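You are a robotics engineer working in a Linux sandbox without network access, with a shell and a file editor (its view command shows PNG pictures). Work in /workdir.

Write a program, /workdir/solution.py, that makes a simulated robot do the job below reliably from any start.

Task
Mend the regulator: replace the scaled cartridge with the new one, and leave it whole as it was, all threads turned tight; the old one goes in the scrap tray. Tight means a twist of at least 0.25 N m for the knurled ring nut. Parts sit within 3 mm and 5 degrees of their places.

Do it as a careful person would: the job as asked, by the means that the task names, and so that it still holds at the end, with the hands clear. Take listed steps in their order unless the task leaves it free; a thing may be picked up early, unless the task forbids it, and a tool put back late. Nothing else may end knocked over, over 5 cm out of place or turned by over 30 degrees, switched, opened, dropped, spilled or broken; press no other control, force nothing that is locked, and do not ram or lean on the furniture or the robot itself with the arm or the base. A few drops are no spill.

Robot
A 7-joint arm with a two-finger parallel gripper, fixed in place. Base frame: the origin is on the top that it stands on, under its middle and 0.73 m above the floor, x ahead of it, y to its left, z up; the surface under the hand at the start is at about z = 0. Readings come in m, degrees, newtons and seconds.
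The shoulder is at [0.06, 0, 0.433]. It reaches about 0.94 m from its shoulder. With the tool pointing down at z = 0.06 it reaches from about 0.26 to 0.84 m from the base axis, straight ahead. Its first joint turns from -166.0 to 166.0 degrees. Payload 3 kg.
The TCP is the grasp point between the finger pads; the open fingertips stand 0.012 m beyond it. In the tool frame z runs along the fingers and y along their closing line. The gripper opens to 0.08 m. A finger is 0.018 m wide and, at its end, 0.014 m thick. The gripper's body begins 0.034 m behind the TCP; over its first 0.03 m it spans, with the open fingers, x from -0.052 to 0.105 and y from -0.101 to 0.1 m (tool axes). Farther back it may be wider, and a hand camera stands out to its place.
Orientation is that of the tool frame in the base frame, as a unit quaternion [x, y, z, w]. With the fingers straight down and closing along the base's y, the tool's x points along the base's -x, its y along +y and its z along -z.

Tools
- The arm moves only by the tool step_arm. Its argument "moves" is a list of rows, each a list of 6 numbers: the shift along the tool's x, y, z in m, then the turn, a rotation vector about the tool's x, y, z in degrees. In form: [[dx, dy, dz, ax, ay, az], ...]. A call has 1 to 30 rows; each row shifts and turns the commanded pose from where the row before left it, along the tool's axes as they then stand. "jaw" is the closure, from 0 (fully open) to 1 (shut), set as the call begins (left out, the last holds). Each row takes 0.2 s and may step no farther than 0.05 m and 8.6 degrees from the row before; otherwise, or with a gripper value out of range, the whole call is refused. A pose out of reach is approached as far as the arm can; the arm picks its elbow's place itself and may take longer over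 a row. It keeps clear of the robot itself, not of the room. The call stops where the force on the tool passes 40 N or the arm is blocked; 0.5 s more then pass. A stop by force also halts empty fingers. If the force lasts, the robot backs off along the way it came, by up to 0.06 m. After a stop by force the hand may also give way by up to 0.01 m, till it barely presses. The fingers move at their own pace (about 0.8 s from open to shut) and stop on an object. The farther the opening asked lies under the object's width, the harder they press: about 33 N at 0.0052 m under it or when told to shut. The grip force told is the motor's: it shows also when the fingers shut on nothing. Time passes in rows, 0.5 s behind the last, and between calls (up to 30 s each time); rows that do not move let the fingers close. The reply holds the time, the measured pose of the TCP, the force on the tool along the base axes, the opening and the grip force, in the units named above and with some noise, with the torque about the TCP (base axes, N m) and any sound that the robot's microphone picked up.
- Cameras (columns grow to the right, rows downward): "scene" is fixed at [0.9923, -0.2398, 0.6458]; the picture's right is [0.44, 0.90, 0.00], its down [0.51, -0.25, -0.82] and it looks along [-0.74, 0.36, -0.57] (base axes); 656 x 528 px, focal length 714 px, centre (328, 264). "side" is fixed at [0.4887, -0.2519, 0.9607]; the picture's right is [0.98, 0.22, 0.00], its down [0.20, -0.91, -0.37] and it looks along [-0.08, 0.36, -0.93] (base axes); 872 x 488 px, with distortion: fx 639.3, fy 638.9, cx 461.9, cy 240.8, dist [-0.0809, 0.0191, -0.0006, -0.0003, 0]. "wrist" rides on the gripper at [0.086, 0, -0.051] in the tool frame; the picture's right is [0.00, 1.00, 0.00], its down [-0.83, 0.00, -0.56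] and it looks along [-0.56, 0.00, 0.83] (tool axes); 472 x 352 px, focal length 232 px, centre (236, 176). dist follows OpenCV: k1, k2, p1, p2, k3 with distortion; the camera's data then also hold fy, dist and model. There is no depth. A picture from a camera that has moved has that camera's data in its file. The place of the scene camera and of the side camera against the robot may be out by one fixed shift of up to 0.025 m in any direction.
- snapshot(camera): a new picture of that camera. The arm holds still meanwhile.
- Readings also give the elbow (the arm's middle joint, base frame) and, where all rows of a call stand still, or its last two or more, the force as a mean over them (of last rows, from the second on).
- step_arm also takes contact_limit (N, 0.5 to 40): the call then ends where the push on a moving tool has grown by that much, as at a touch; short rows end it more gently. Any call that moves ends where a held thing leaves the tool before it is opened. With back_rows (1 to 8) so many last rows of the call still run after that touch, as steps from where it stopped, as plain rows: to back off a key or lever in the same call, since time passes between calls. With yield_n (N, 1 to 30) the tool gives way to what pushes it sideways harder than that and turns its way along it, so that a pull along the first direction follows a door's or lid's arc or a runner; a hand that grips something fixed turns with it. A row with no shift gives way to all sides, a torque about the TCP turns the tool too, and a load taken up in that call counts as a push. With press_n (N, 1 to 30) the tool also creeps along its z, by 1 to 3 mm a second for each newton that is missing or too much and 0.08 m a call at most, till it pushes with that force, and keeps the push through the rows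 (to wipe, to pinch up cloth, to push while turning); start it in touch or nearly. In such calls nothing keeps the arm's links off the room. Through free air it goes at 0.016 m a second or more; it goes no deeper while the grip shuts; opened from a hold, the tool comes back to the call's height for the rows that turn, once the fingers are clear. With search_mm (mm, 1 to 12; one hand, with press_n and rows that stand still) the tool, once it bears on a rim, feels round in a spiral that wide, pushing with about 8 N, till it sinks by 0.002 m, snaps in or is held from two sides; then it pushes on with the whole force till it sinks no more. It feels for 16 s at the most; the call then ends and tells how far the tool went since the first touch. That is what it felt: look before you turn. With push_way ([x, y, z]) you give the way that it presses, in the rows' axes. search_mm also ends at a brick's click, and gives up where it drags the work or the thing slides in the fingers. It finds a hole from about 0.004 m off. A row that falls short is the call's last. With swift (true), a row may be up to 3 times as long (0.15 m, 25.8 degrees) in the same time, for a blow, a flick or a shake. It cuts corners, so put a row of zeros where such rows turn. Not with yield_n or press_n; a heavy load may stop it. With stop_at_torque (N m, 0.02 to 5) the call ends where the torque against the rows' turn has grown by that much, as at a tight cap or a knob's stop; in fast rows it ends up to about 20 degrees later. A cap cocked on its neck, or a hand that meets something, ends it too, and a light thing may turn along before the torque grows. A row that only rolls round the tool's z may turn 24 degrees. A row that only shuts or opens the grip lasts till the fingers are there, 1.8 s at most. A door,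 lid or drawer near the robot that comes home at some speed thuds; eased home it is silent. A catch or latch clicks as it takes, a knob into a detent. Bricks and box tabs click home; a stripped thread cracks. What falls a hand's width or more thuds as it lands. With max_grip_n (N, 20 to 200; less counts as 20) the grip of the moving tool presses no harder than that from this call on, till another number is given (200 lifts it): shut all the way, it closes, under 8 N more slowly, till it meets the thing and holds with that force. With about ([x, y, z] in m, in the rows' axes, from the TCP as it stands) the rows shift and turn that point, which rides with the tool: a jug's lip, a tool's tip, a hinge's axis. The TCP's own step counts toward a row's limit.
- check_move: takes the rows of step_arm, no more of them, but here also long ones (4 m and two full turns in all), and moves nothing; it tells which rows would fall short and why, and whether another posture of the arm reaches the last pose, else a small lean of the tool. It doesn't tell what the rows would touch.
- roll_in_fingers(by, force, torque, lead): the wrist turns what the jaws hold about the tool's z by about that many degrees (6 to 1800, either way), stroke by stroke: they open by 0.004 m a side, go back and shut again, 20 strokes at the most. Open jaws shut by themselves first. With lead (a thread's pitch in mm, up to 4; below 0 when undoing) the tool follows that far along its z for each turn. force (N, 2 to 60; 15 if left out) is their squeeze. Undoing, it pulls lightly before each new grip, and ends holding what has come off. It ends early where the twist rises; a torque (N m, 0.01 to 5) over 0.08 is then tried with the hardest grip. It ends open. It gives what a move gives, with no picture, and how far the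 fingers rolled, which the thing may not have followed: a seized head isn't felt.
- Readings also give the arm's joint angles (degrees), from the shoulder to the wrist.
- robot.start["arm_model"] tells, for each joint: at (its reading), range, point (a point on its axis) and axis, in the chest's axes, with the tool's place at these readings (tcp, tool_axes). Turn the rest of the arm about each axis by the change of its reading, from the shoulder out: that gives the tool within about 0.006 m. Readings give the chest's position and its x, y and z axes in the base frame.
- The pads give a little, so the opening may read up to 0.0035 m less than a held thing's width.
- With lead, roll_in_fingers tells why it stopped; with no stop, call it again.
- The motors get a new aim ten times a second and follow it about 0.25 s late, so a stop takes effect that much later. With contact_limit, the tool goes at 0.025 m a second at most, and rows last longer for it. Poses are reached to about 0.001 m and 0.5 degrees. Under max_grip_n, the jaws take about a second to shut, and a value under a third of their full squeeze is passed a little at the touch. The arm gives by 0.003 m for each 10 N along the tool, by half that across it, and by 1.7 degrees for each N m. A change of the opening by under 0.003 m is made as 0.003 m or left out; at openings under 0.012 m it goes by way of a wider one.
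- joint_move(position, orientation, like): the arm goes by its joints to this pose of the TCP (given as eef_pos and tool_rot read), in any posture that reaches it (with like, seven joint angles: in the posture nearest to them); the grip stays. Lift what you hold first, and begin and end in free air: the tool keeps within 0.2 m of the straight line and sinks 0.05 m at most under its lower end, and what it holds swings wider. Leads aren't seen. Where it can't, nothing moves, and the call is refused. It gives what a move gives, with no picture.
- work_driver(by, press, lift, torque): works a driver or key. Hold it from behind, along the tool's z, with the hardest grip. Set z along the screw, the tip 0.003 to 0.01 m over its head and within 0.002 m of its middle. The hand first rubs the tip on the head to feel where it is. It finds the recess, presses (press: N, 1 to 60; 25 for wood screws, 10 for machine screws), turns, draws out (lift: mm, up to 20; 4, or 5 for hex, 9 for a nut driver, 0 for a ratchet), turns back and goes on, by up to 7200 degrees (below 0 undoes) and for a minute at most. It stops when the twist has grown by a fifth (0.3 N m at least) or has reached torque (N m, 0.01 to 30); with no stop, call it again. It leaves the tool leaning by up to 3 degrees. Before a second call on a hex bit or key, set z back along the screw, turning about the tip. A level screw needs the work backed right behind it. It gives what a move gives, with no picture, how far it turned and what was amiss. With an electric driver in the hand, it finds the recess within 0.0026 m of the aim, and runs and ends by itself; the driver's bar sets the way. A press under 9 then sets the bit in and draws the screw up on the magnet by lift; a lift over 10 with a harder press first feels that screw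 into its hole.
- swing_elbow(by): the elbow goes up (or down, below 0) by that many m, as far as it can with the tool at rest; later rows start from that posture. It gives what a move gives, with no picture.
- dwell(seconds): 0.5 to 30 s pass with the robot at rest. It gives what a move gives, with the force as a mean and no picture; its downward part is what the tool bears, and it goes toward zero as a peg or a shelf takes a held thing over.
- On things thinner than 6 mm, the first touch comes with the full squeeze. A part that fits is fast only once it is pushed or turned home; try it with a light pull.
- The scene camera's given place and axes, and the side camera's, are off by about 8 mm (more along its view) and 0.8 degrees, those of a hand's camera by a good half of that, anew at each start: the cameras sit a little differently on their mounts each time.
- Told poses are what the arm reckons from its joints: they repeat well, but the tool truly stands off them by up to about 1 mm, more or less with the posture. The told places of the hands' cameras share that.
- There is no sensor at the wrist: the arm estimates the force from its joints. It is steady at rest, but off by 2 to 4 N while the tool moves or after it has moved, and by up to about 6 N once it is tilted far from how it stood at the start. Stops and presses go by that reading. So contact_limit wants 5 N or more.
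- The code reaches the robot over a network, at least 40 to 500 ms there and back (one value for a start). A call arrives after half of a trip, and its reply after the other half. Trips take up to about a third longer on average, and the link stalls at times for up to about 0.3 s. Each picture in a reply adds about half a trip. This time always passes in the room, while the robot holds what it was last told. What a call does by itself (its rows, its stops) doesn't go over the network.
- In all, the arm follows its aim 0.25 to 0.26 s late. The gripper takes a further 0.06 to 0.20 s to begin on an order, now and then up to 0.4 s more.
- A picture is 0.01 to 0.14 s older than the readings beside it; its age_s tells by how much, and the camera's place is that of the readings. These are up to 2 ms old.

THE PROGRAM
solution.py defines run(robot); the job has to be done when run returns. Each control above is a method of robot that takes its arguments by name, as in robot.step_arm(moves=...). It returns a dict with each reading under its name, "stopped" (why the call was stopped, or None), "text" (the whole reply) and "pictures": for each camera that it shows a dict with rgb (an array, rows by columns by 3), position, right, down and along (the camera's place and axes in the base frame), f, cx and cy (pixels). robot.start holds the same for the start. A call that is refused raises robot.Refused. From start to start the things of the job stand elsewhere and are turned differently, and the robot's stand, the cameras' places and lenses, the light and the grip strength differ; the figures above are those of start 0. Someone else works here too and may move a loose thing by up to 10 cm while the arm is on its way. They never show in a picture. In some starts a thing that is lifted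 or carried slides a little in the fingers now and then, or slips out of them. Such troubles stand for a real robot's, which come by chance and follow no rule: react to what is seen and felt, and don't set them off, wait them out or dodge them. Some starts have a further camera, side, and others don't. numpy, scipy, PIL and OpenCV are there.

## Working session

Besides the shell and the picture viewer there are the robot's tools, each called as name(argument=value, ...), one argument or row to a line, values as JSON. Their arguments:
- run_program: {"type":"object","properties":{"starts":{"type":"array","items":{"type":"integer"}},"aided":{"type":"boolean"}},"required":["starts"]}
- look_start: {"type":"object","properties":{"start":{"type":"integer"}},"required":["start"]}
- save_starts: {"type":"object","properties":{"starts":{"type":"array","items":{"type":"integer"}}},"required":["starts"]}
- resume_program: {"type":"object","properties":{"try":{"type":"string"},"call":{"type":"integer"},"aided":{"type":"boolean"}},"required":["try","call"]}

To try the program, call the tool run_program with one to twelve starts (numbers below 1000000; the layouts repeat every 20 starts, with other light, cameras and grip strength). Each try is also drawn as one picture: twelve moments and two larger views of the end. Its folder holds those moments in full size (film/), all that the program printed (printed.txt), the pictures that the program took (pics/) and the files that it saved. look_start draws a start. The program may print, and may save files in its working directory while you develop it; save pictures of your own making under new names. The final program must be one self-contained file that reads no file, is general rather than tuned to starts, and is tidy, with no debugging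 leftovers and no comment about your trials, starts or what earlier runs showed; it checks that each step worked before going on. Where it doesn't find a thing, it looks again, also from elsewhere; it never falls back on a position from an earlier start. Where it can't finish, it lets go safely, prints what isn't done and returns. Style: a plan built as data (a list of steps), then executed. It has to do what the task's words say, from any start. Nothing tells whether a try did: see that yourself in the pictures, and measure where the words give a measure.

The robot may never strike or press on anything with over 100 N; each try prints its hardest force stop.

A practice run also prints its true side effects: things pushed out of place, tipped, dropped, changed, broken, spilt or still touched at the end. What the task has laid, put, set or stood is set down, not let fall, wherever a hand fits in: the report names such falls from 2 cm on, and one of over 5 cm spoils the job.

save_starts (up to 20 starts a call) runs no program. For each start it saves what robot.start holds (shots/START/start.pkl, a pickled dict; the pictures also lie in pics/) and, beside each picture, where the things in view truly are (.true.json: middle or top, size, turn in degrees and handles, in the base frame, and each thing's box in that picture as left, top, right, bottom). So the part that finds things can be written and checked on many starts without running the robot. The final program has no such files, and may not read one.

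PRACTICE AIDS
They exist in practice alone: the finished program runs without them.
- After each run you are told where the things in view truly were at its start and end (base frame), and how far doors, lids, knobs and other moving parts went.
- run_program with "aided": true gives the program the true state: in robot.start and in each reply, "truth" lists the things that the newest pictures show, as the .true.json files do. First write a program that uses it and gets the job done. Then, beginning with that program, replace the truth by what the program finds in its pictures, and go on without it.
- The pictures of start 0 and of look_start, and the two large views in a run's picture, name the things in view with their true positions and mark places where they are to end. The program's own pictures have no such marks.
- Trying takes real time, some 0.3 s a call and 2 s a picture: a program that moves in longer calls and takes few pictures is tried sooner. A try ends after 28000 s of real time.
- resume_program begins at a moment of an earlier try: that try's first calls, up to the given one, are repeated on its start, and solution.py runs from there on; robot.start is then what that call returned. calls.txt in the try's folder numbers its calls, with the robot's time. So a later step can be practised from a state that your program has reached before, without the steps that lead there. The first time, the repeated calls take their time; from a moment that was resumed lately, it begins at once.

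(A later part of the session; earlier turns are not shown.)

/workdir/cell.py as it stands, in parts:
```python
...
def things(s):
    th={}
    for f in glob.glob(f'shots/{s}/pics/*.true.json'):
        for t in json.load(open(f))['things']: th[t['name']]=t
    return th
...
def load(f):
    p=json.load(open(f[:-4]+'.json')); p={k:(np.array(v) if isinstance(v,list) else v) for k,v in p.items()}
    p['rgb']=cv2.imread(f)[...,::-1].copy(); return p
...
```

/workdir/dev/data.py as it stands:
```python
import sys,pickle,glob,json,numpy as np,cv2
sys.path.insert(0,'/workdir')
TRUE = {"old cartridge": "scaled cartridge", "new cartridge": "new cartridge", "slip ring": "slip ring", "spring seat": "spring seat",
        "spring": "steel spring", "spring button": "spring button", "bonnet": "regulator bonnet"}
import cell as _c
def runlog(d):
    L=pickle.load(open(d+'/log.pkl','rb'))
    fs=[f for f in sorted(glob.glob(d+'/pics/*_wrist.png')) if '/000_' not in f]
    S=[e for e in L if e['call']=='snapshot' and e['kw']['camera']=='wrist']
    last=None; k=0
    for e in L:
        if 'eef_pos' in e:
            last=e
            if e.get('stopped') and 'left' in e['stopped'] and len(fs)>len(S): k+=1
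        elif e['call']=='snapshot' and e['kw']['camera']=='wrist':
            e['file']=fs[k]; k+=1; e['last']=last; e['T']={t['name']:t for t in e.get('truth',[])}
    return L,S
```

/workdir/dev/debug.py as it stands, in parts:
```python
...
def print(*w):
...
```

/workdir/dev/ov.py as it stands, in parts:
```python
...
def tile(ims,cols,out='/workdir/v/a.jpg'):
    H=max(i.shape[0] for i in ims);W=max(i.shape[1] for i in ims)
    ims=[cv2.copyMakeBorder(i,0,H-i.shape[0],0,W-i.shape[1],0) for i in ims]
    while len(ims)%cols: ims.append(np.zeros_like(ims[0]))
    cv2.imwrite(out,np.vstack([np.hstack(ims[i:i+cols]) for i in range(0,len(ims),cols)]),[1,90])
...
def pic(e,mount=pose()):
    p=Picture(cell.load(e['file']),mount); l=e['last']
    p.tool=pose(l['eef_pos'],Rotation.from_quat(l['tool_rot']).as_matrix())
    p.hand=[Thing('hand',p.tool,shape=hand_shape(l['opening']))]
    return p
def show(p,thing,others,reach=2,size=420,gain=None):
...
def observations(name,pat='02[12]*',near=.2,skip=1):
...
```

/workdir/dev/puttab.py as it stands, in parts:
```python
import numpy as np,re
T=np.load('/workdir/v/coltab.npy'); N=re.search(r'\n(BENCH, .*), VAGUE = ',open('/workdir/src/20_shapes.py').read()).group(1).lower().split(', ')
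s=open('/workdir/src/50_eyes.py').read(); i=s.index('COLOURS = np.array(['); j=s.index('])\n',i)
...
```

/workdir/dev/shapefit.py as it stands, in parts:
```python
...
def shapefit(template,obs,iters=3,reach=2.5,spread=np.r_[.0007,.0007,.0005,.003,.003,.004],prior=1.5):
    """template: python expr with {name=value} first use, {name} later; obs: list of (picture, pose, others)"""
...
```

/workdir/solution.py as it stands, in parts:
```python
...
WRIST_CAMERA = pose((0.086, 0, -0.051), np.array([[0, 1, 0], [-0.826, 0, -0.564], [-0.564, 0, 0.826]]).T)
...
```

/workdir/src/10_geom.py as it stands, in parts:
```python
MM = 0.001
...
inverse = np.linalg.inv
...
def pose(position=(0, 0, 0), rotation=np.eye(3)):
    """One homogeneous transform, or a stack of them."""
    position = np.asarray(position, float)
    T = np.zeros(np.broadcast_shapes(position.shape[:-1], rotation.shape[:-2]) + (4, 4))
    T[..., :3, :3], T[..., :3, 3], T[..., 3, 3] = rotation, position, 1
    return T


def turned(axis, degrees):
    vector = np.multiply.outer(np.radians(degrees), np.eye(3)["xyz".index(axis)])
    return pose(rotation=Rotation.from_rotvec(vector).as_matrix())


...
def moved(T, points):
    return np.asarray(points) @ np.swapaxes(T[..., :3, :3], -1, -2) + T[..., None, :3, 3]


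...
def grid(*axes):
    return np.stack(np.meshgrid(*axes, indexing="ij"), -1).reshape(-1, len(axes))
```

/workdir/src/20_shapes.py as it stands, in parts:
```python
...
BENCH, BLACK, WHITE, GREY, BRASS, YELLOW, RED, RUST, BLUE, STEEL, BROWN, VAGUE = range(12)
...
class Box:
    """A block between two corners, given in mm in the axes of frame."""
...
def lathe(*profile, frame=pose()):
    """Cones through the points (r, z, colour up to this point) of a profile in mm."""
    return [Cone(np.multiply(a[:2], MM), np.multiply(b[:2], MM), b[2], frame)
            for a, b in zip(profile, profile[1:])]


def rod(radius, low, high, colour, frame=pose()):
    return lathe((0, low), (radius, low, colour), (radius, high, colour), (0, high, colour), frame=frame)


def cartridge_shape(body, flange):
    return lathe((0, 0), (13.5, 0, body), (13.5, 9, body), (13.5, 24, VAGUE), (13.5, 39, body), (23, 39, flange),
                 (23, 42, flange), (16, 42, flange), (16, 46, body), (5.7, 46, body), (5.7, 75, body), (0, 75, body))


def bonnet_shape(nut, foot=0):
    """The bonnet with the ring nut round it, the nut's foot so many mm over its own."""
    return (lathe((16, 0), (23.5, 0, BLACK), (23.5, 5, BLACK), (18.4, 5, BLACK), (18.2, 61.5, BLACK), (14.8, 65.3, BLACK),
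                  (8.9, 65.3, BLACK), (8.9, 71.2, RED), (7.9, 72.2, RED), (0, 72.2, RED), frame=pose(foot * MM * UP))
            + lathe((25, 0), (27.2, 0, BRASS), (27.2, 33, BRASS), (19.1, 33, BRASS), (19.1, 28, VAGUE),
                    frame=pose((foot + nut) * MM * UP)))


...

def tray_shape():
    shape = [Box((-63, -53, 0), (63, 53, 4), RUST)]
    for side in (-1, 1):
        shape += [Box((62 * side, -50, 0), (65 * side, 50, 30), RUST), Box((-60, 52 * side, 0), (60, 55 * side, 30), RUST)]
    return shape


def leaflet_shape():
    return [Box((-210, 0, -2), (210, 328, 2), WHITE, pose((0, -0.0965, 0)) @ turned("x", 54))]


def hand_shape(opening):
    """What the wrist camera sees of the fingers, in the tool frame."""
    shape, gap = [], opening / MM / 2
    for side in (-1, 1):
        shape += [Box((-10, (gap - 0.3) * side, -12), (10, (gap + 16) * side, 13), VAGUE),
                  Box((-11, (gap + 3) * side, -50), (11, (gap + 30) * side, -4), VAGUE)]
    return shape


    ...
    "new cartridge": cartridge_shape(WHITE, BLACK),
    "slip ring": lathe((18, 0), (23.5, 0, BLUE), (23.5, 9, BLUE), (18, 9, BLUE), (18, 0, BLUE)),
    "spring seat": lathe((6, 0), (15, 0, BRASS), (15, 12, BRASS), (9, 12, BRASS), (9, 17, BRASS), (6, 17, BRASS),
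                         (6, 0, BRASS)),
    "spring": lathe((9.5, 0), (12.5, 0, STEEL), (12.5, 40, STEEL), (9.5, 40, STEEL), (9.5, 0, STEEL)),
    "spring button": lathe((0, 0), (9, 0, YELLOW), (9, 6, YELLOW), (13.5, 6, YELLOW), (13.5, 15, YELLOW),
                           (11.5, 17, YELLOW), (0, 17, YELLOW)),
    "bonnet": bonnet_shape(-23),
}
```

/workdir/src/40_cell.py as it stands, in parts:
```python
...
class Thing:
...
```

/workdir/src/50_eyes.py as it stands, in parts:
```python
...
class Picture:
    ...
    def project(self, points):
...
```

View /workdir/v/a.jpg

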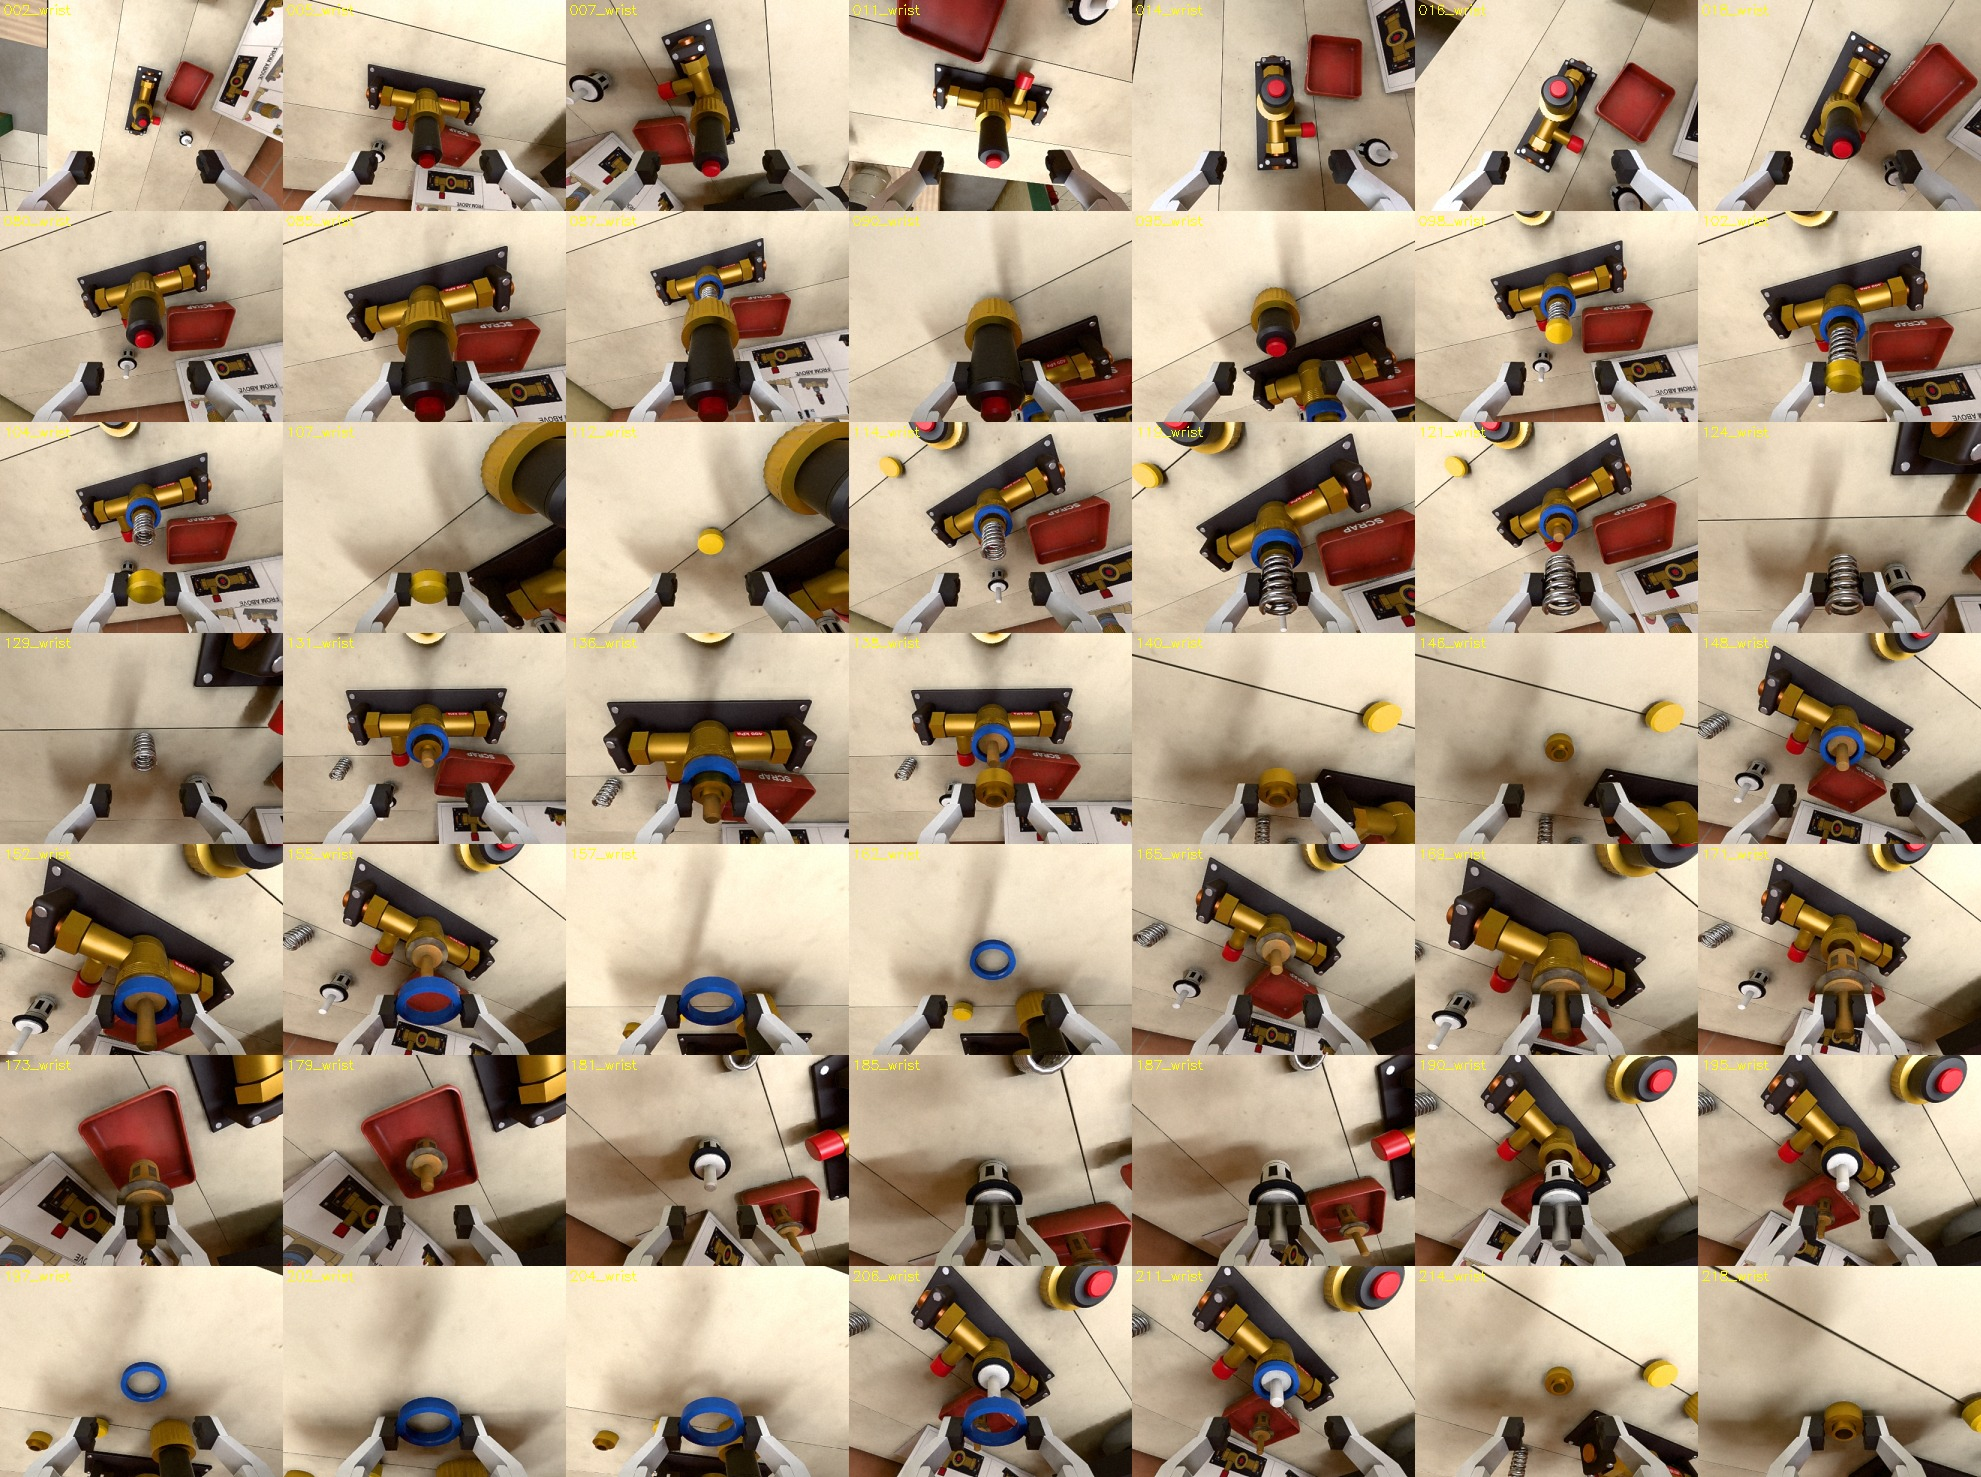

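```bash
cd /workdir && cat /tmp/t.py | head -40; python3 - <<'E'
s=open('src/20_shapes.py').read()
i=s.index('def cartridge_shape'); j=s.index('def bonnet_shape')
s=s[:i]+'''def cartridge_shape(body, flange):
    return lathe((0, 0.5), (14.5, 0.5, body), (14.5, 9, body), (14.5, 24, VAGUE), (14.5, 39.3, body), (22.9, 39.3, flange),
                 (22.9, 42, flange), (16.3, 42, flange), (16.3, 45.6, body), (15.3, 46.6, body), (5.9, 46.6, body),
                 (5.9, 74.3, body), (4.9, 75.3, body), (0, 75.3, body))


'''+s[j:]
i=s.index('    "spring seat": lathe'); j=s.index('    "spring": lathe')
s=s[:i]+'''    "spring seat": lathe((6, 0), (14.8, 0, BRASS), (14.8, 11.3, BRASS), (8.6, 11.3, BRASS), (8.6, 16.2, BRASS),
                         (6, 16.2, BRASS), (6, 0, BRASS)),
'''+s[j:]
i=s.index('    "spring button": lathe'); j=s.index('    "bonnet": bonnet_shape')
s=s[:i]+'''    "spring button": lathe((0, 0.5), (8.6, 0.5, YELLOW), (8.6, 5.6, YELLOW), (13.2, 5.6, YELLOW), (13.2, 14.2, YELLOW),
                           (11.2, 15.8, YELLOW), (0, 15.8, YELLOW)),
'''+s[j:]
open('src/20_shapes.py','w').write(s)
E
```

```text
exec(open('/workdir/dev/shapefit.py').read())
TP={'new cartridge':'lathe((0,{z0=0.5}),({rc=13.5},{z0},WHITE),({rc},9,WHITE),({rc},24,VAGUE),({rc},{z1=39},WHITE),({rf=23},{z1},BLACK),({rf},{z2=42},BLACK),({rd=16},{z2},BLACK),({rd},{z3=45},WHITE),({rd}-1,{z3}+1,WHITE),({rs=5.7},{z3}+1,WHITE),({rs},{z4=74},WHITE),({rs}-1,{z4}+1,WHITE),(0,{z4}+1,WHITE))',
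'slip ring':'lathe(({ri=18},{z0=0}),({ro=23.3},{z0},BLUE),({ro},{z1=8.5},BLUE),({ri},{z1},BLUE),({ri},{z0},BLUE))',
'spring seat':'lathe((6,{z0=0}),({ro=14.8},{z0},BRASS),({ro},{z1=11},BRASS),({rb=8.5},{z1},BRASS),({rb},{z2=16},BRASS),(6,{z2},BRASS),(6,{z0},BRASS))',
'spring':'lathe((9,{z0=1}),({ro=12},{z0}+0,STEEL),({ro},{z1=37},STEEL),(9,{z1},STEEL),(9,{z0},STEEL))',
'spring button':'lathe((0,{z0=0.5}),({rb=8.5},{z0},YELLOW),({rb},{z1=6},YELLOW),({ro=13.3},{z1},YELLOW),({ro},{z2=14},YELLOW),({rt=11.5},{z3=16},YELLOW),(0,{z3},YELLOW))'}
TP['old cartridge']=TP['new cartridge'].replace('WHITE','BROWN').replace('BLACK','GREY')
for n in sys.argv[1:]:
    O=observations(n,near=.2); O=O[::max(1,len(O)//60)]
    obs=[(pic(e,m),W[n].pose,[t for t in W.values() if t.name!=n and t.name not in('stand','leaflet')]) for e,m,W in O]
    for o in obs: o[0].features=None
    print(n); shapefit(TP[n],obs,4,4,np.r_[.0006,.0006,.0004,.004,.004,1e-6])
```

```bash
cd /workdir && sed -i 's#len(O)//60#len(O)//30+1#' /tmp/t.py && export OMP_NUM_THREADS=1 OPENBLAS_NUM_THREADS=1 && time timeout 500 python3 /tmp/t.py 'slip ring' spring
```

```text
slip ring
30 pics, found 0.95 mad 0.227 
30 pics, found 0.96 mad 0.207 
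30 pics, found 0.96 mad 0.205 
30 pics, found 0.94 mad 0.191 ri=17.8 z0=-0.1 ro=23.2 z1=8.2
   pose drift mm/mrad rms [0.45 0.53 0.3  1.09 1.35 0.  ] mean [-0.08  0.   -0.03 -0.05 -0.31  0.  ]
spring
27 pics, found 0.97 mad 0.540 
27 pics, found 0.97 mad 0.507 
27 pics, found 0.97 mad 0.510 
27 pics, found 0.88 mad 0.395 z0=1.6 ro=12.1 z1=37.0
   pose drift mm/mrad rms [0.43 0.44 0.26 0.7  0.68 0.  ] mean [-0.11  0.04  0.03  0.14  0.15 -0.  ]
real	0m48.806s
user	0m48.249s
sys	0m0.495s
```

```bash
cd /workdir && python3 - <<'E'
import cv2,glob,numpy as np
ims=[]
for f,c in (('runs/022_start3/pics/173_wrist.png',(100,30,380,290)),('runs/022_start3/pics/016_wrist.png',(240,80,440,280)),('runs/022_start3/pics/002_wrist.png',(292,0,472,250)),('shots/6/pics/000_scene.png',(270,50,540,300))):
    im=cv2.imread(f)[c[1]:c[3],c[0]:c[2]]; ims.append(cv2.resize(im,None,fx=600/im.shape[0],fy=600/im.shape[0],interpolation=cv2.INTER_CUBIC))
cv2.imwrite('v/b.jpg',np.hstack(ims))
E
```

```text
(no output)
```

View /workdir/v/b.jpg

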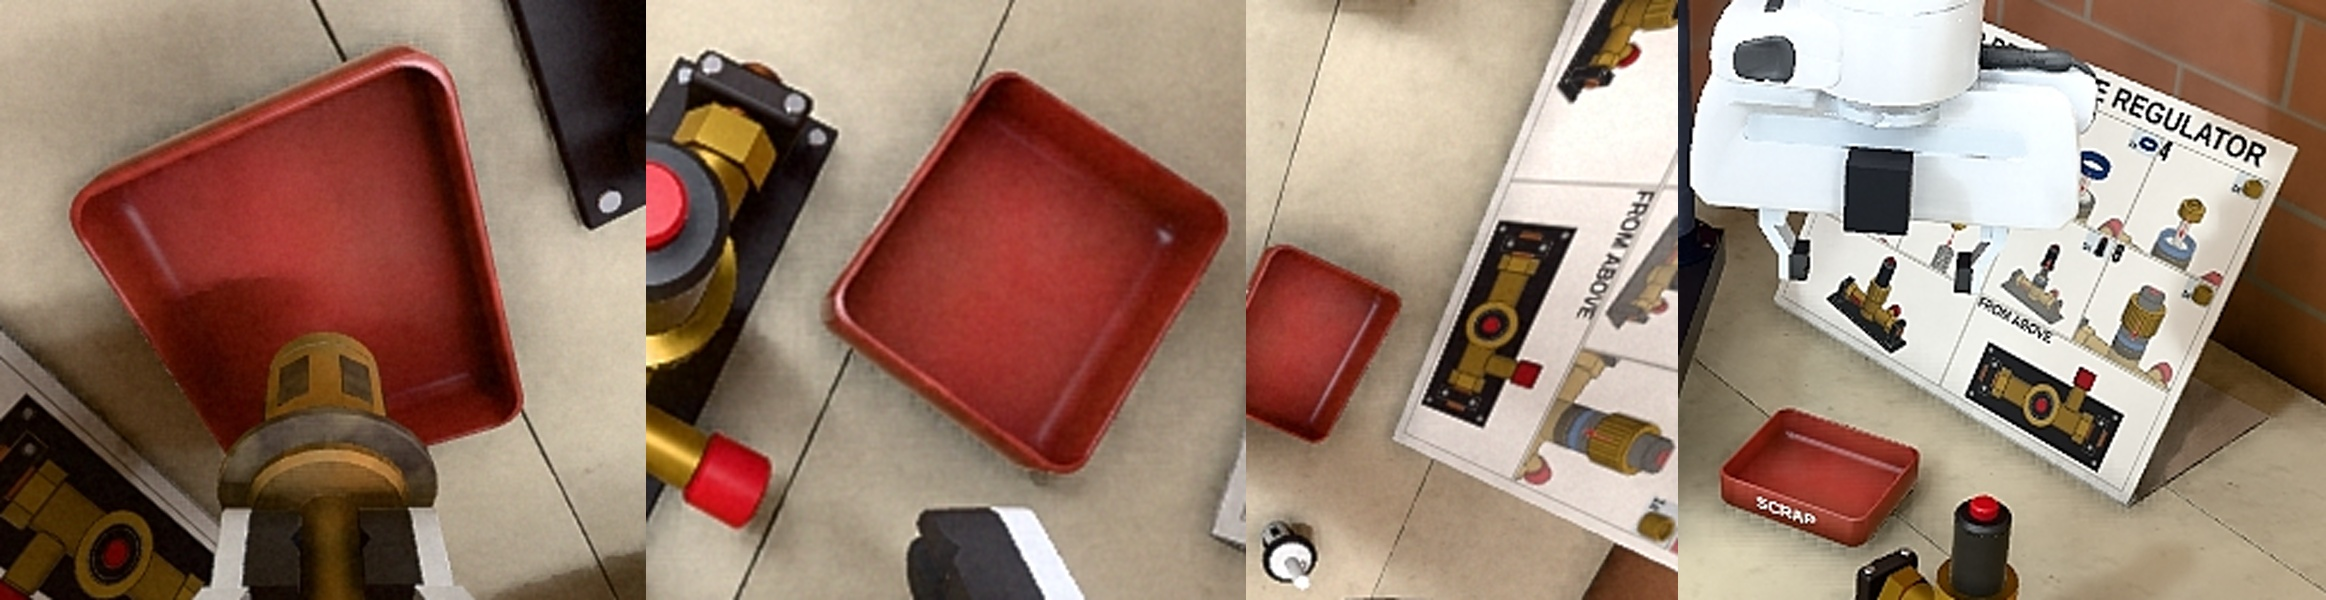

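```bash
cd /workdir && python3 - <<'E'
s=open('src/20_shapes.py').read()
s=s.replace("lathe((18, 0), (23.5, 0, BLUE), (23.5, 9, BLUE), (18, 9, BLUE), (18, 0, BLUE))","lathe((17.8, 0), (23.2, 0, BLUE), (23.2, 8.2, BLUE), (17.8, 8.2, BLUE), (17.8, 0, BLUE))")
s=s.replace("lathe((9.5, 0), (12.5, 0, STEEL), (12.5, 40, STEEL), (9.5, 40, STEEL), (9.5, 0, STEEL))","lathe((9, 1.5), (12.1, 1.5, STEEL), (12.1, 37, STEEL), (9, 37, STEEL), (9, 1.5, STEEL))")
open('src/20_shapes.py','w').write(s)
E
cat > /tmp/t2.py <<'E'
exec(open('/workdir/dev/shapefit.py').read())
O=observations('tray',near=.27); O=O[::len(O)//30+1]
obs=[(pic(e,m),W['tray'].pose,[t for t in W.values() if t.name not in('tray','stand','leaflet')]) for e,m,W in O]
def tray(x,y,h,r,z0):
    s=[Box((-x+2,-y+r,0),(x-2,y-r,4),RUST),Box((-x+r,-y+2,0),(x-r,y-2,4),RUST)]
    for a in (-1,1):
        s+=[Box(((x-3)*a,-y+r,z0),(x*a,y-r,h),RUST),Box((-x+r,(y-3)*a,z0),(x-r,y*a,h),RUST)]
        for b in (-1,1): s+=rod(r,z0,h,RUST,pose(((x-r)*a*MM,(y-r)*b*MM,0)))
    return s
sh,T=shapefit('tray({x=64},{y=54},{h=27},{r=10},{z0=2})',obs,4,5,np.r_[.001,.001,1e-6,1e-6,1e-6,.01],prior=5)
tile([show(o[0],Thing('x',t,shape=sh),o[2],size=300) for o,t in list(zip(obs,T))[::3]],5)
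# leaflet texture
ims=[]
for s in range(20):
    t=cell.things(s).get('regulator leaflet')
    if not t: continue
    T=pose(np.array(t['centre'])*(1,1,0))@turned('z',t['yaw'])@pose((0,-.0965,0))@turned('x',54)
    d=pickle.load(open(f'shots/{s}/start.pkl','rb'))['pictures']['scene']; p=Picture(d,pose())
    g=grid(np.arange(.36,-.03,-.001),np.arange(-.25,.25,.001),[0.])[:,[1,0,2]]
    uv=p.project(moved(T,g)).reshape(390,500,2).astype(np.float32); ims.append(cv2.remap(d['rgb'][...,::-1].copy(),uv[...,0],uv[...,1],cv2.INTER_LINEAR))
print(len(ims)); tile(ims[:12],4,'/workdir/v/b.jpg')
E
OMP_NUM_THREADS=1 timeout 500 python3 /tmp/t2.py
```

```text
9 pics, found 0.96 mad 0.238 
9 pics, found 1.00 mad 0.216 
9 pics, found 0.99 mad 0.180 
9 pics, found 0.94 mad 0.152 x=65.7 y=54.8 h=28.1 r=12.3 z0=4.2
   pose drift mm/mrad rms [0.46 0.32 0.   0.   0.   2.33] mean [-0.02 -0.05  0.    0.    0.   -0.66]
9
```

View /workdir/v/b.jpg

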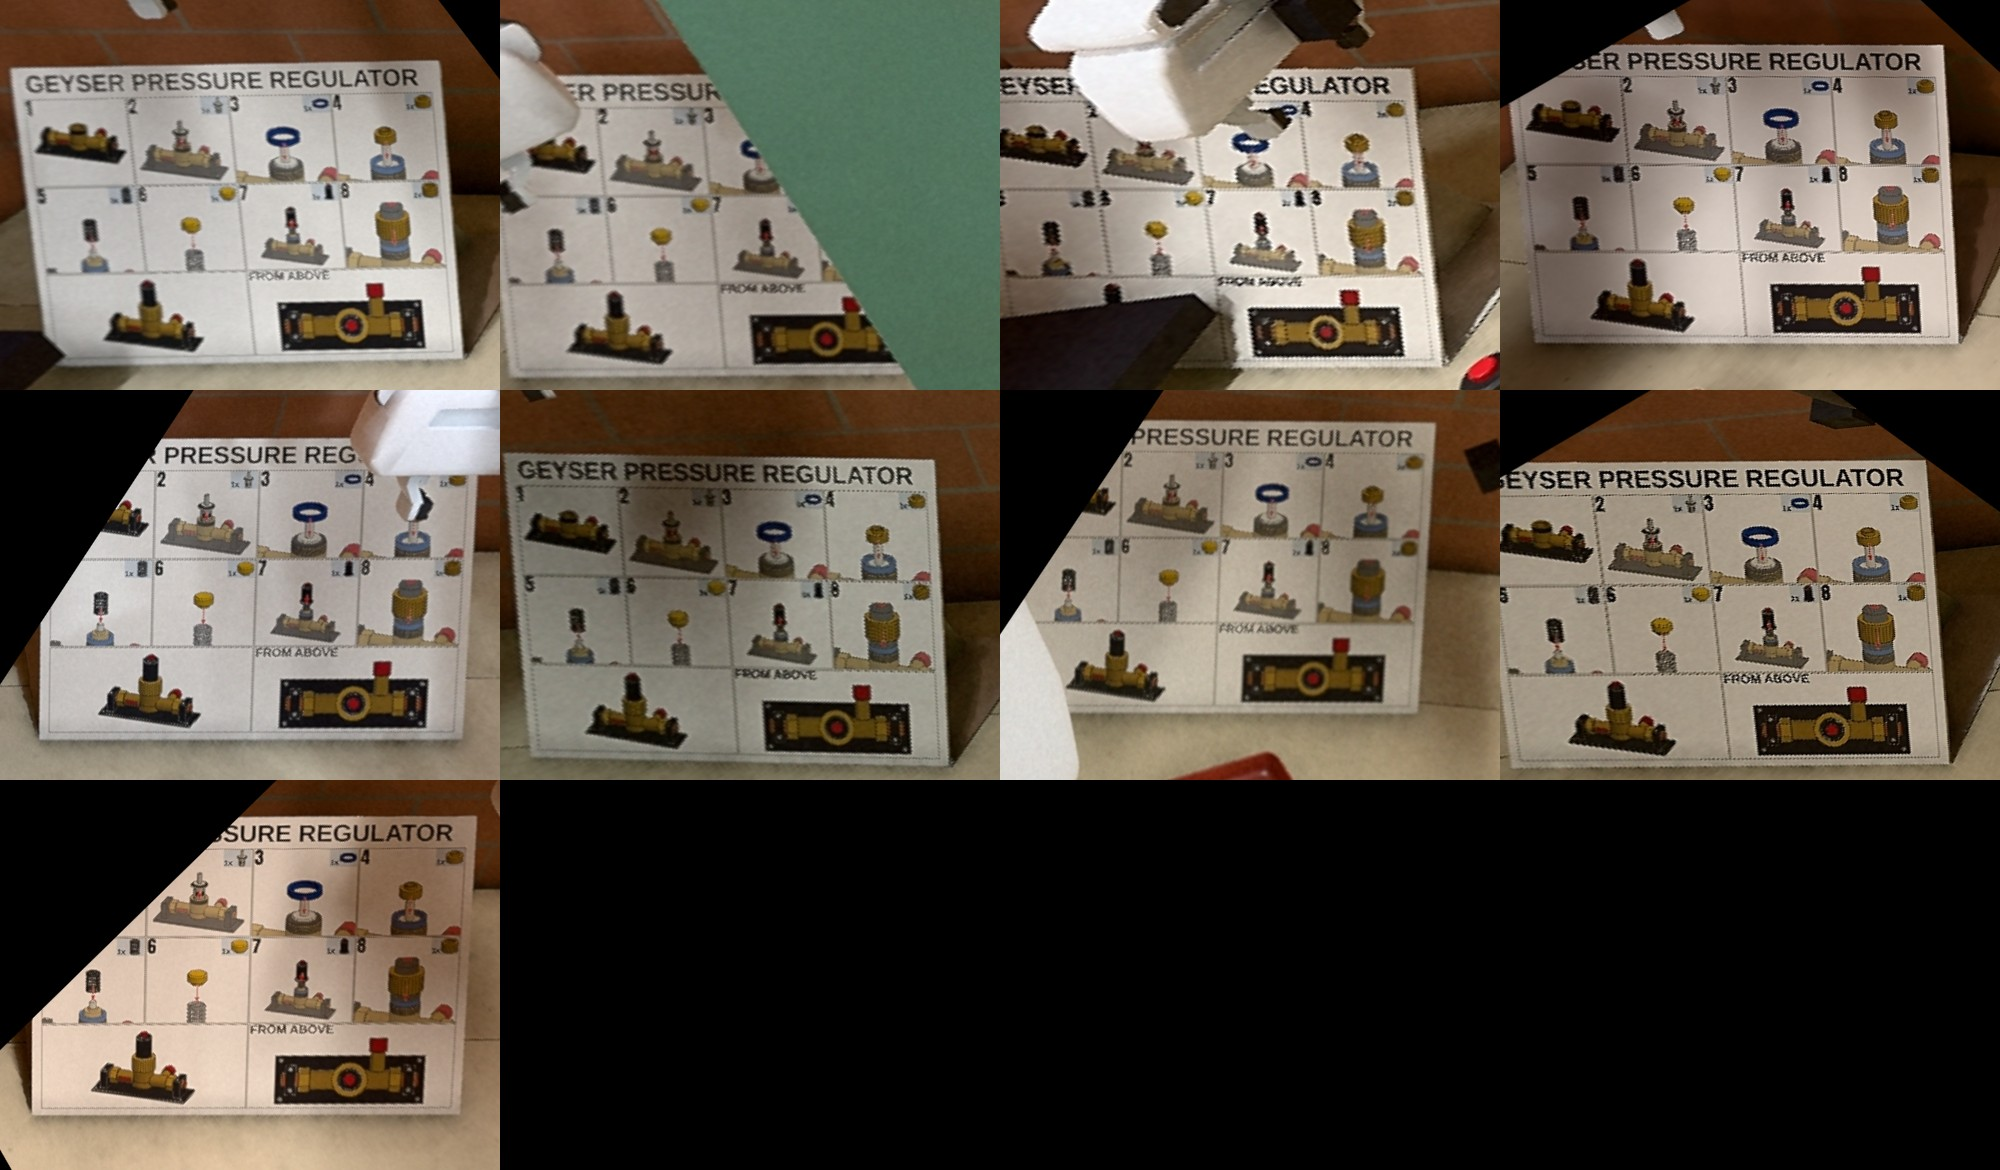

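```bash
cd /workdir && python3 - <<'E'
s=open('src/20_shapes.py').read()
i=s.index('def tray_shape'); j=s.index('def leaflet_shape')
s=s[:i]+'''def tray_shape():
    shape = [Box((-63, -43, 0), (63, 43, 4), RUST), Box((-54, -52, 0), (54, 52, 4), RUST)]
    for side in (-1, 1):
        shape += [Box((62 * side, -46, 3), (65.7 * side, 46, 28), RUST), Box((-57, 51 * side, 3), (57, 54.8 * side, 28), RUST)]
        shape += rod(7, 3, 28, RUST, pose((0.057, 0.046 * side, 0))) + rod(7, 3, 28, RUST, pose((-0.057, 0.046 * side, 0)))
    return shape


'''+s[j:]
open('src/20_shapes.py','w').write(s)
E
cat > /tmp/t2.py <<'E'
exec(open('/workdir/dev/ov.py').read())
M=pickle.load(open('/workdir/v/mounts.pkl','rb'))
ims=[];n=0
for d in M:
    L,S=runlog(d); ts=[e['T']['regulator leaflet'] for e in S if 'regulator leaflet' in e['T']]
    print(d[-8:],len(ts),ts[:1])
    if not ts: continue
    t=ts[0]; e=S[0]; p=pic(e,M[d][0]); G=M[d][1]; dG=pose((G-e['things']['regulator'][0])[:3,3])
    T=dG@pose(np.array(t['centre'])*(1,1,0))@turned('z',t['yaw'])@pose((0,-.0965,0))@turned('x',60)
    g=grid(np.arange(.33,-.02,-.001),np.arange(-.25,.25,.001),[0.])[:,[1,0,2]]
    uv=p.project(moved(T,g)).reshape(350,500,2).astype(np.float32); im=cv2.remap(p.rgb[...,::-1].astype(np.uint8),uv[...,0],uv[...,1],cv2.INTER_LINEAR)
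    im[330::-50,::3]=(255,255,0); im[::3,::50]=(255,255,0); ims.append(im)
tile(ims,4,'/workdir/v/b.jpg')
E
OMP_NUM_THREADS=1 timeout 500 python3 /tmp/t2.py | cut -c1-200; python3 - <<'E'
import pickle,numpy as np,cell
for s in range(20):
    d=pickle.load(open(f'/workdir/shots/{s}/start.pkl','rb')); b=cell.things(s)['regulator bonnet']; c=b['centre']
    print(s,'reg r %.2f b %.0f yaw %.0f'%(np.hypot(*c[:2]),np.degrees(np.arctan2(c[1],c[0])),b['yaw']),'tcp',d['eef_pos'],'dist' in d['pictures']['wrist'],round(d['pictures']['wrist']['f']),d['pictures']['wrist']['rgb'].shape[:2])
E
```

```text
1_start0 56 [{'name': 'regulator leaflet', 'centre': [0.255, 0.358, 0.133], 'size': [0.42, 0.193, 0.265], 'yaw': 2.0, 'tilt': 0, 'foot_top_z': [0.0, 0.265]}]
2_start1 24 [{'name': 'regulator leaflet', 'centre': [-0.053, 0.57, 0.133], 'size': [0.42, 0.193, 0.265], 'yaw': 42.0, 'tilt': 0, 'foot_top_z': [0.0, 0.265]}]
_start10 46 [{'name': 'regulator leaflet', 'centre': [-0.168, 0.522, 0.133], 'size': [0.42, 0.193, 0.265], 'yaw': 38.0, 'tilt': 0, 'foot_top_z': [0.0, 0.265]}]
2_start2 37 [{'name': 'regulator leaflet', 'centre': [0.144, 0.293, 0.133], 'size': [0.42, 0.193, 0.265], 'yaw': -9.0, 'tilt': 0, 'foot_top_z': [0.0, 0.265]}]
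2_start3 39 [{'name': 'regulator leaflet', 'centre': [0.213, 0.44, 0.133], 'size': [0.42, 0.193, 0.265], 'yaw': 0.0, 'tilt': 0, 'foot_top_z': [0.0, 0.265]}]
2_start4 42 [{'name': 'regulator leaflet', 'centre': [0.403, 0.271, 0.133], 'size': [0.42, 0.193, 0.265], 'yaw': -39.0, 'tilt': 0, 'foot_top_z': [0.0, 0.265]}]
2_start5 22 [{'name': 'regulator leaflet', 'centre': [0.509, 0.41, 0.133], 'size': [0.42, 0.193, 0.265], 'yaw': -91.0, 'tilt': 0, 'foot_top_z': [0.0, 0.265]}]
2_start6 14 [{'name': 'regulator leaflet', 'centre': [-0.185, 0.475, 0.133], 'size': [0.42, 0.193, 0.265], 'yaw': 50.0, 'tilt': 0, 'foot_top_z': [0.0, 0.265]}]
2_start7 40 [{'name': 'regulator leaflet', 'centre': [0.212, 0.385, 0.133], 'size': [0.42, 0.193, 0.265], 'yaw': 2.0, 'tilt': 0, 'foot_top_z': [0.0, 0.265]}]
2_start8 37 [{'name': 'regulator leaflet', 'centre': [0.471, 0.183, 0.133], 'size': [0.42, 0.193, 0.265], 'yaw': -42.0, 'tilt': 0, 'foot_top_z': [0.0, 0.265]}]
2_start9 3 [{'name': 'regulator leaflet', 'centre': [0.178, 0.538, 0.133], 'size': [0.42, 0.193, 0.265], 'yaw': -2.0, 'tilt': 0, 'foot_top_z': [0.0, 0.265]}]
0 reg r 0.50 b 6 yaw 0 tcp [0.4194, 0.2915, 0.4141] False 232 (352, 472)
1 reg r 0.46 b 58 yaw 45 tcp [0.1908, 0.4499, 0.4039] False 232 (352, 472)
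2 reg r 0.50 b 6 yaw 0 tcp [0.4218, 0.1829, 0.3846] False 232 (352, 472)
3 reg r 0.46 b 13 yaw 0 tcp [0.4372, 0.088, 0.3811] False 232 (352, 472)
4 reg r 0.43 b -24 yaw -45 tcp [0.4397, 0.1526, 0.4377] False 232 (352, 472)
5 reg r 0.32 b 51 yaw -90 tcp [0.3361, 0.3533, 0.3671] False 232 (352, 472)
6 reg r 0.52 b 62 yaw 45 tcp [0.3199, 0.3966, 0.3726] False 232 (352, 472)
7 reg r 0.50 b 6 yaw 0 tcp [0.4409, -0.0338, 0.3566] False 232 (352, 472)
8 reg r 0.41 b -30 yaw -45 tcp [0.3375, -0.236, 0.3463] False 232 (352, 472)
9 reg r 0.54 b 22 yaw 0 tcp [0.4539, 0.2378, 0.3656] False 232 (352, 472)
10 reg r 0.52 b 62 yaw 45 tcp [-0.0483, 0.4315, 0.4204] False 232 (352, 472)
11 reg r 0.51 b 12 yaw 0 tcp [0.4401, -0.0376, 0.3778] False 232 (352, 472)
12 reg r 0.45 b -83 yaw -90 tcp [0.0785, -0.3711, 0.4249] False 232 (352, 472)
13 reg r 0.50 b 6 yaw 0 tcp [0.5186, 0.2104, 0.3525] False 232 (352, 472)
14 reg r 0.43 b 69 yaw -90 tcp [0.4435, 0.3414, 0.3985] False 232 (352, 472)
15 reg r 0.35 b -36 yaw -45 tcp [0.4145, -0.3112, 0.3471] False 232 (352, 472)
16 reg r 0.32 b 51 yaw -90 tcp [0.2545, 0.3839, 0.4143] False 232 (352, 472)
17 reg r 0.32 b 51 yaw -90 tcp [0.3531, 0.3114, 0.4389] False 232 (352, 472)
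18 reg r 0.54 b 67 yaw 45 tcp [0.2259, 0.3118, 0.385] False 232 (352, 472)
19 reg r 0.43 b 69 yaw -90 tcp [-0.1345, 0.4662, 0.3934] False 232 (352, 472)
```

View /workdir/v/b.jpg

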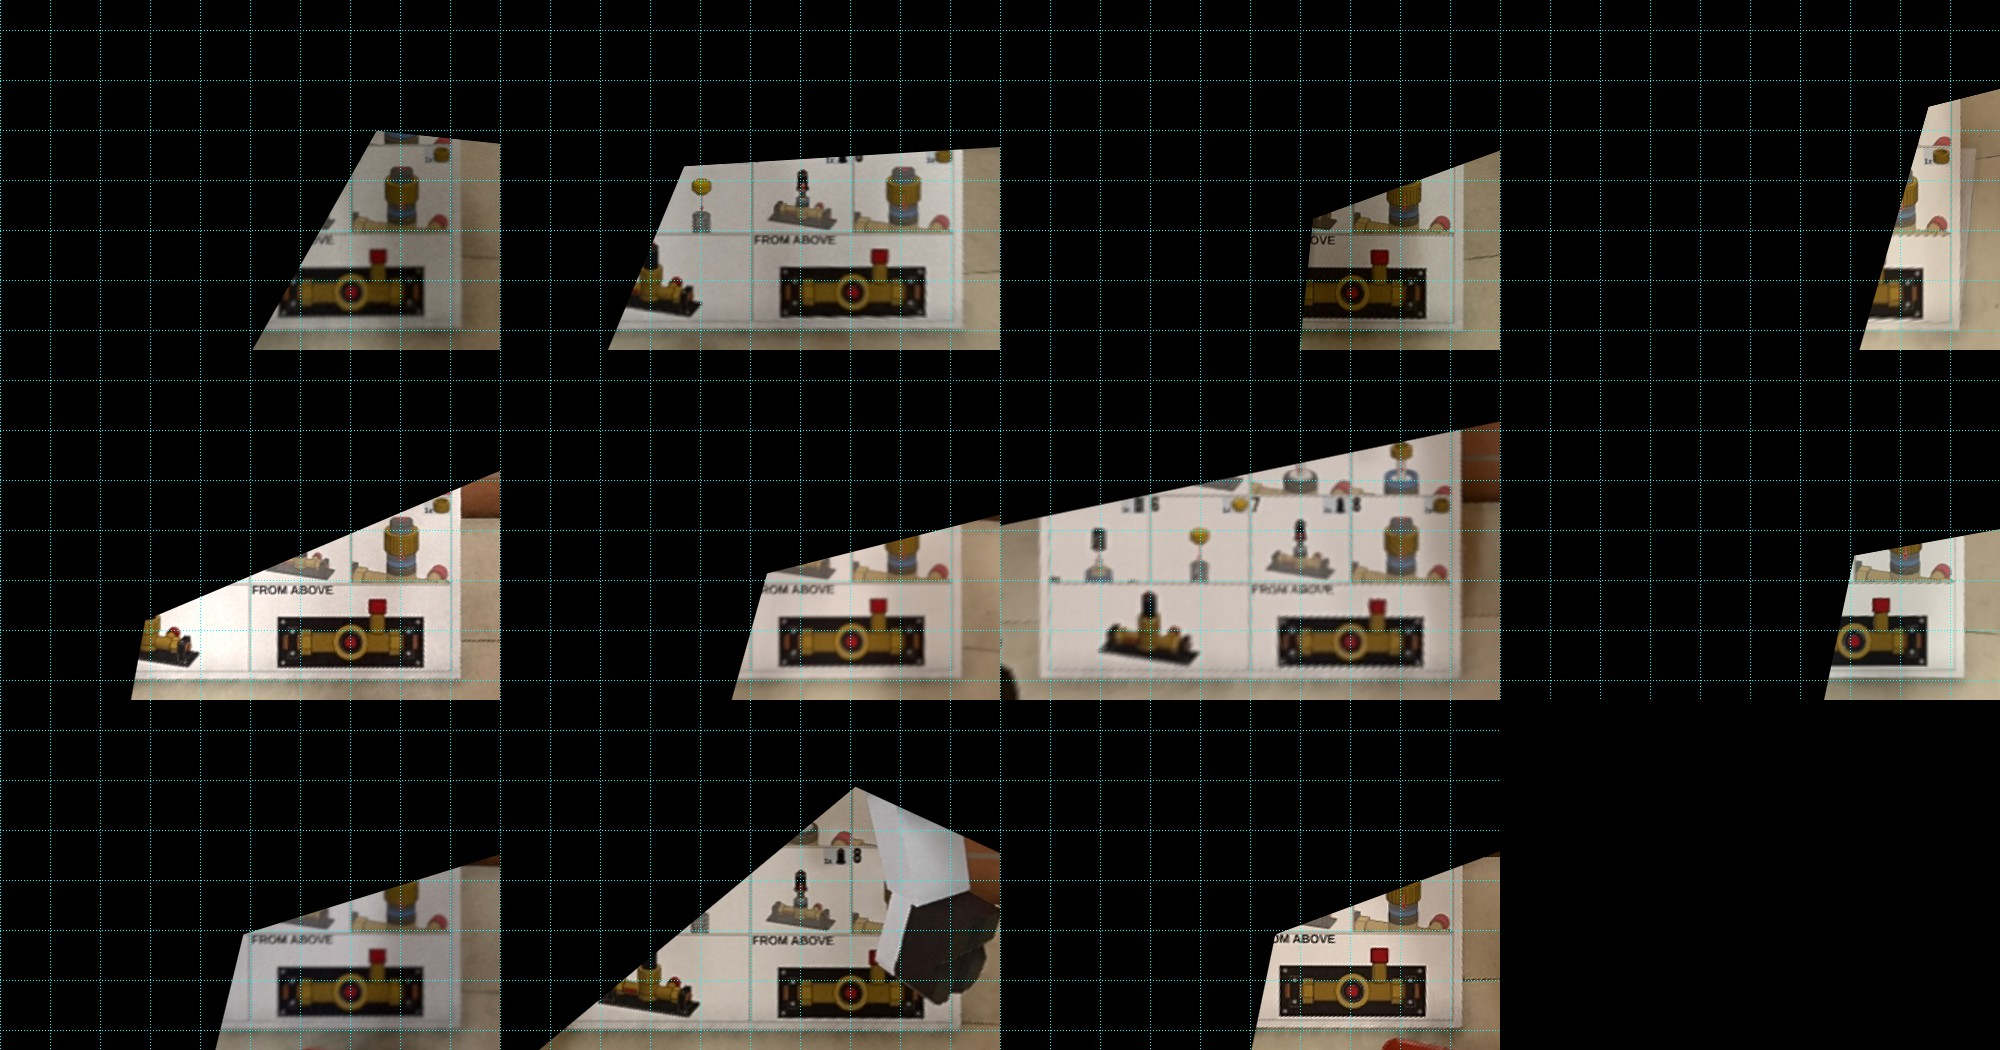

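```bash
cd /workdir && python3 - <<'E'
s=open('src/20_shapes.py').read()
i=s.index('def leaflet_shape'); j=s.index('def hand_shape')
s=s[:i]+'''def leaflet_shape():
    """A leaning board. Its origin lies under the drawing of the regulator from above."""
    board = pose((-0.101, -0.019, 0)) @ turned("x", 60)
    return [Box(*corners, colour, board) for *corners, colour in (
        ((-210, 0, -3), (210, 305, 0), WHITE), ((-202, 84, 0), (202, 298, 0.1), VAGUE),
        ((-152, 14, 0), (-48, 84, 0.1), VAGUE), ((28, 13, 0), (174, 63, 0.1), BLACK),
        ((50, 26, 0), (152, 49, 0.2), BRASS), ((83, 20, 0), (119, 56, 0.3), VAGUE),
        ((120, 49, 0), (135, 66, 0.2), BRASS), ((119, 66, 0), (136, 81, 0.2), RED))]


'''+s[j:]
open('src/20_shapes.py','w').write(s)
E
python3 - <<'E'
exec(open('/workdir/dev/ov.py').read())
for s in range(0,20,3):
    d=pickle.load(open(f'/workdir/shots/{s}/start.pkl','rb')); T=pose(d['eef_pos'],Rotation.from_quat(d['tool_rot']).as_matrix()); p=Picture(d['pictures']['wrist'],pose())
    B=inverse(T)@p.told; print(s,B[:3,3].round(4),B[:3,2].round(3),B[:3,0].round(3))
print(d.keys(), d['pictures']['wrist'].keys())
E
```

```text
0 [ 0.0868  0.0005 -0.0504] [-0.562 -0.001  0.827] [-0.001  1.     0.001]
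3 [ 0.0852 -0.0002 -0.0501] [-0.563 -0.001  0.827] [-0.001  1.     0.001]
6 [ 0.0866  0.0007 -0.0504] [-0.561 -0.002  0.828] [-0.002  1.     0.001]
9 [ 0.0868 -0.0011 -0.0503] [-0.562  0.001  0.827] [-0.     1.    -0.001]
12 [ 0.0865  0.0004 -0.0502] [-0.561 -0.002  0.828] [-0.002  1.     0.001]
15 [ 0.0859  0.0006 -0.0502] [-0.562 -0.001  0.827] [-0.001  1.     0.001]
18 [ 0.087  -0.0003 -0.0503] [-0.563 -0.     0.826] [-0.001  1.    -0.   ]
dict_keys(['stopped', 'text', 'time_s', 'eef_pos', 'tool_rot', 'force', 'moment', 'opening', 'grasp_force', 'joint angles', 'elbow', 'chest position', 'chest axes', 'pictures', 'arm_model']) dict_keys(['position', 'right', 'down', 'along', 'f', 'cx', 'cy', 'age_s', 'rgb'])
```

```bash
cd /workdir && python3 - <<'E'
exec(open('/workdir/dev/ov.py').read())
for d in ('runs/022_start3','runs/022_start10','runs/022_start2'):
    L,S=runlog(d); R=[]
    for e in S:
        j=json.load(open(e['file'][:-4]+'.json')); l=e['last']; T=pose(l['eef_pos'],Rotation.from_quat(l['tool_rot']).as_matrix())
        C=pose(j['position'],Rotation.from_matrix(np.array([j['right'],j['down'],j['along']]).T).as_matrix()); B=inverse(T)@C
        R.append(np.r_[B[:3,3]*1e3,Rotation.from_matrix((inverse(WRIST_CAMERA)@B)[:3,:3]).as_rotvec()*1e3])
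    R=np.array(R); print(d,R.mean(0).round(2),R.std(0).round(2)); 
print(R[:24].round(2)); print(j)
E
```

```text
runs/022_start3 [ 86.59  -0.58 -50.2    2.2   -0.06   0.72] [0.52 0.37 0.22 0.84 0.79 0.93]
runs/022_start10 [ 85.73  -0.31 -50.19  -0.07   0.24   0.03] [0.52 0.32 0.22 1.45 1.82 1.62]
runs/022_start2 [ 86.33  -0.28 -50.23   2.11  -0.38   0.4 ] [0.68 0.61 0.23 1.59 1.19 1.2 ]
[[ 85.35   0.26 -50.4    0.62  -1.5   -0.79]
 [ 86.08  -0.61 -50.45   2.78  -3.8   -0.14]
 [ 87.04  -0.21 -50.2    3.82  -1.18   0.61]
 [ 85.79   0.43 -50.43  -0.36  -0.89   0.56]
 [ 85.48   0.25 -51.24   1.81  -0.57   1.32]
 [ 85.86  -0.52 -50.67  -0.4   -1.37   3.78]
 [ 85.5   -0.6  -50.31   2.72  -1.36   1.38]
 [ 85.79  -1.19 -50.04   3.    -1.35   0.42]
 [ 85.88  -0.85 -50.19  -0.05  -1.98   0.45]
 [ 86.04  -1.18 -50.69  -0.16  -1.83   0.2 ]
 [ 85.77  -0.9  -50.34   1.9   -2.11  -0.65]
 [ 85.98  -0.89 -50.04   1.55  -1.82  -1.31]
 [ 86.2   -1.07 -50.31   1.63  -1.44  -1.22]
 [ 85.89  -0.8  -50.11   0.37  -1.83  -0.9 ]
 [ 85.71  -0.92 -49.91   0.15  -1.85  -0.97]
 [ 85.73   0.42 -50.64   1.13   1.76   0.47]
 [ 85.46   0.89 -50.13   0.97  -0.05   2.42]
 [ 86.06   1.01 -50.35  -0.08   0.72   1.33]
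 [ 85.97   1.06 -50.38   2.11   1.44   2.11]
 [ 85.81   0.86 -49.94  -0.16   1.09   2.01]
 [ 85.54   0.31 -50.36   1.    -0.27   0.43]
 [ 85.17   0.17 -50.16   1.32  -0.14   0.43]
 [ 85.59  -0.77 -49.97  -2.12   1.47   1.13]
 [ 85.51   0.29 -50.04   0.04   1.2    0.44]]
{'position': [0.4171, -0.0921, 0.3274], 'right': [-0.87, 0.493, -0.006], 'down': [0.4053, 0.7221, 0.5607], 'along': [0.2808, 0.4854, -0.828], 'f': 231.6, 'cx': 236.0, 'cy': 176.0, 'age_s': 0.101}
```

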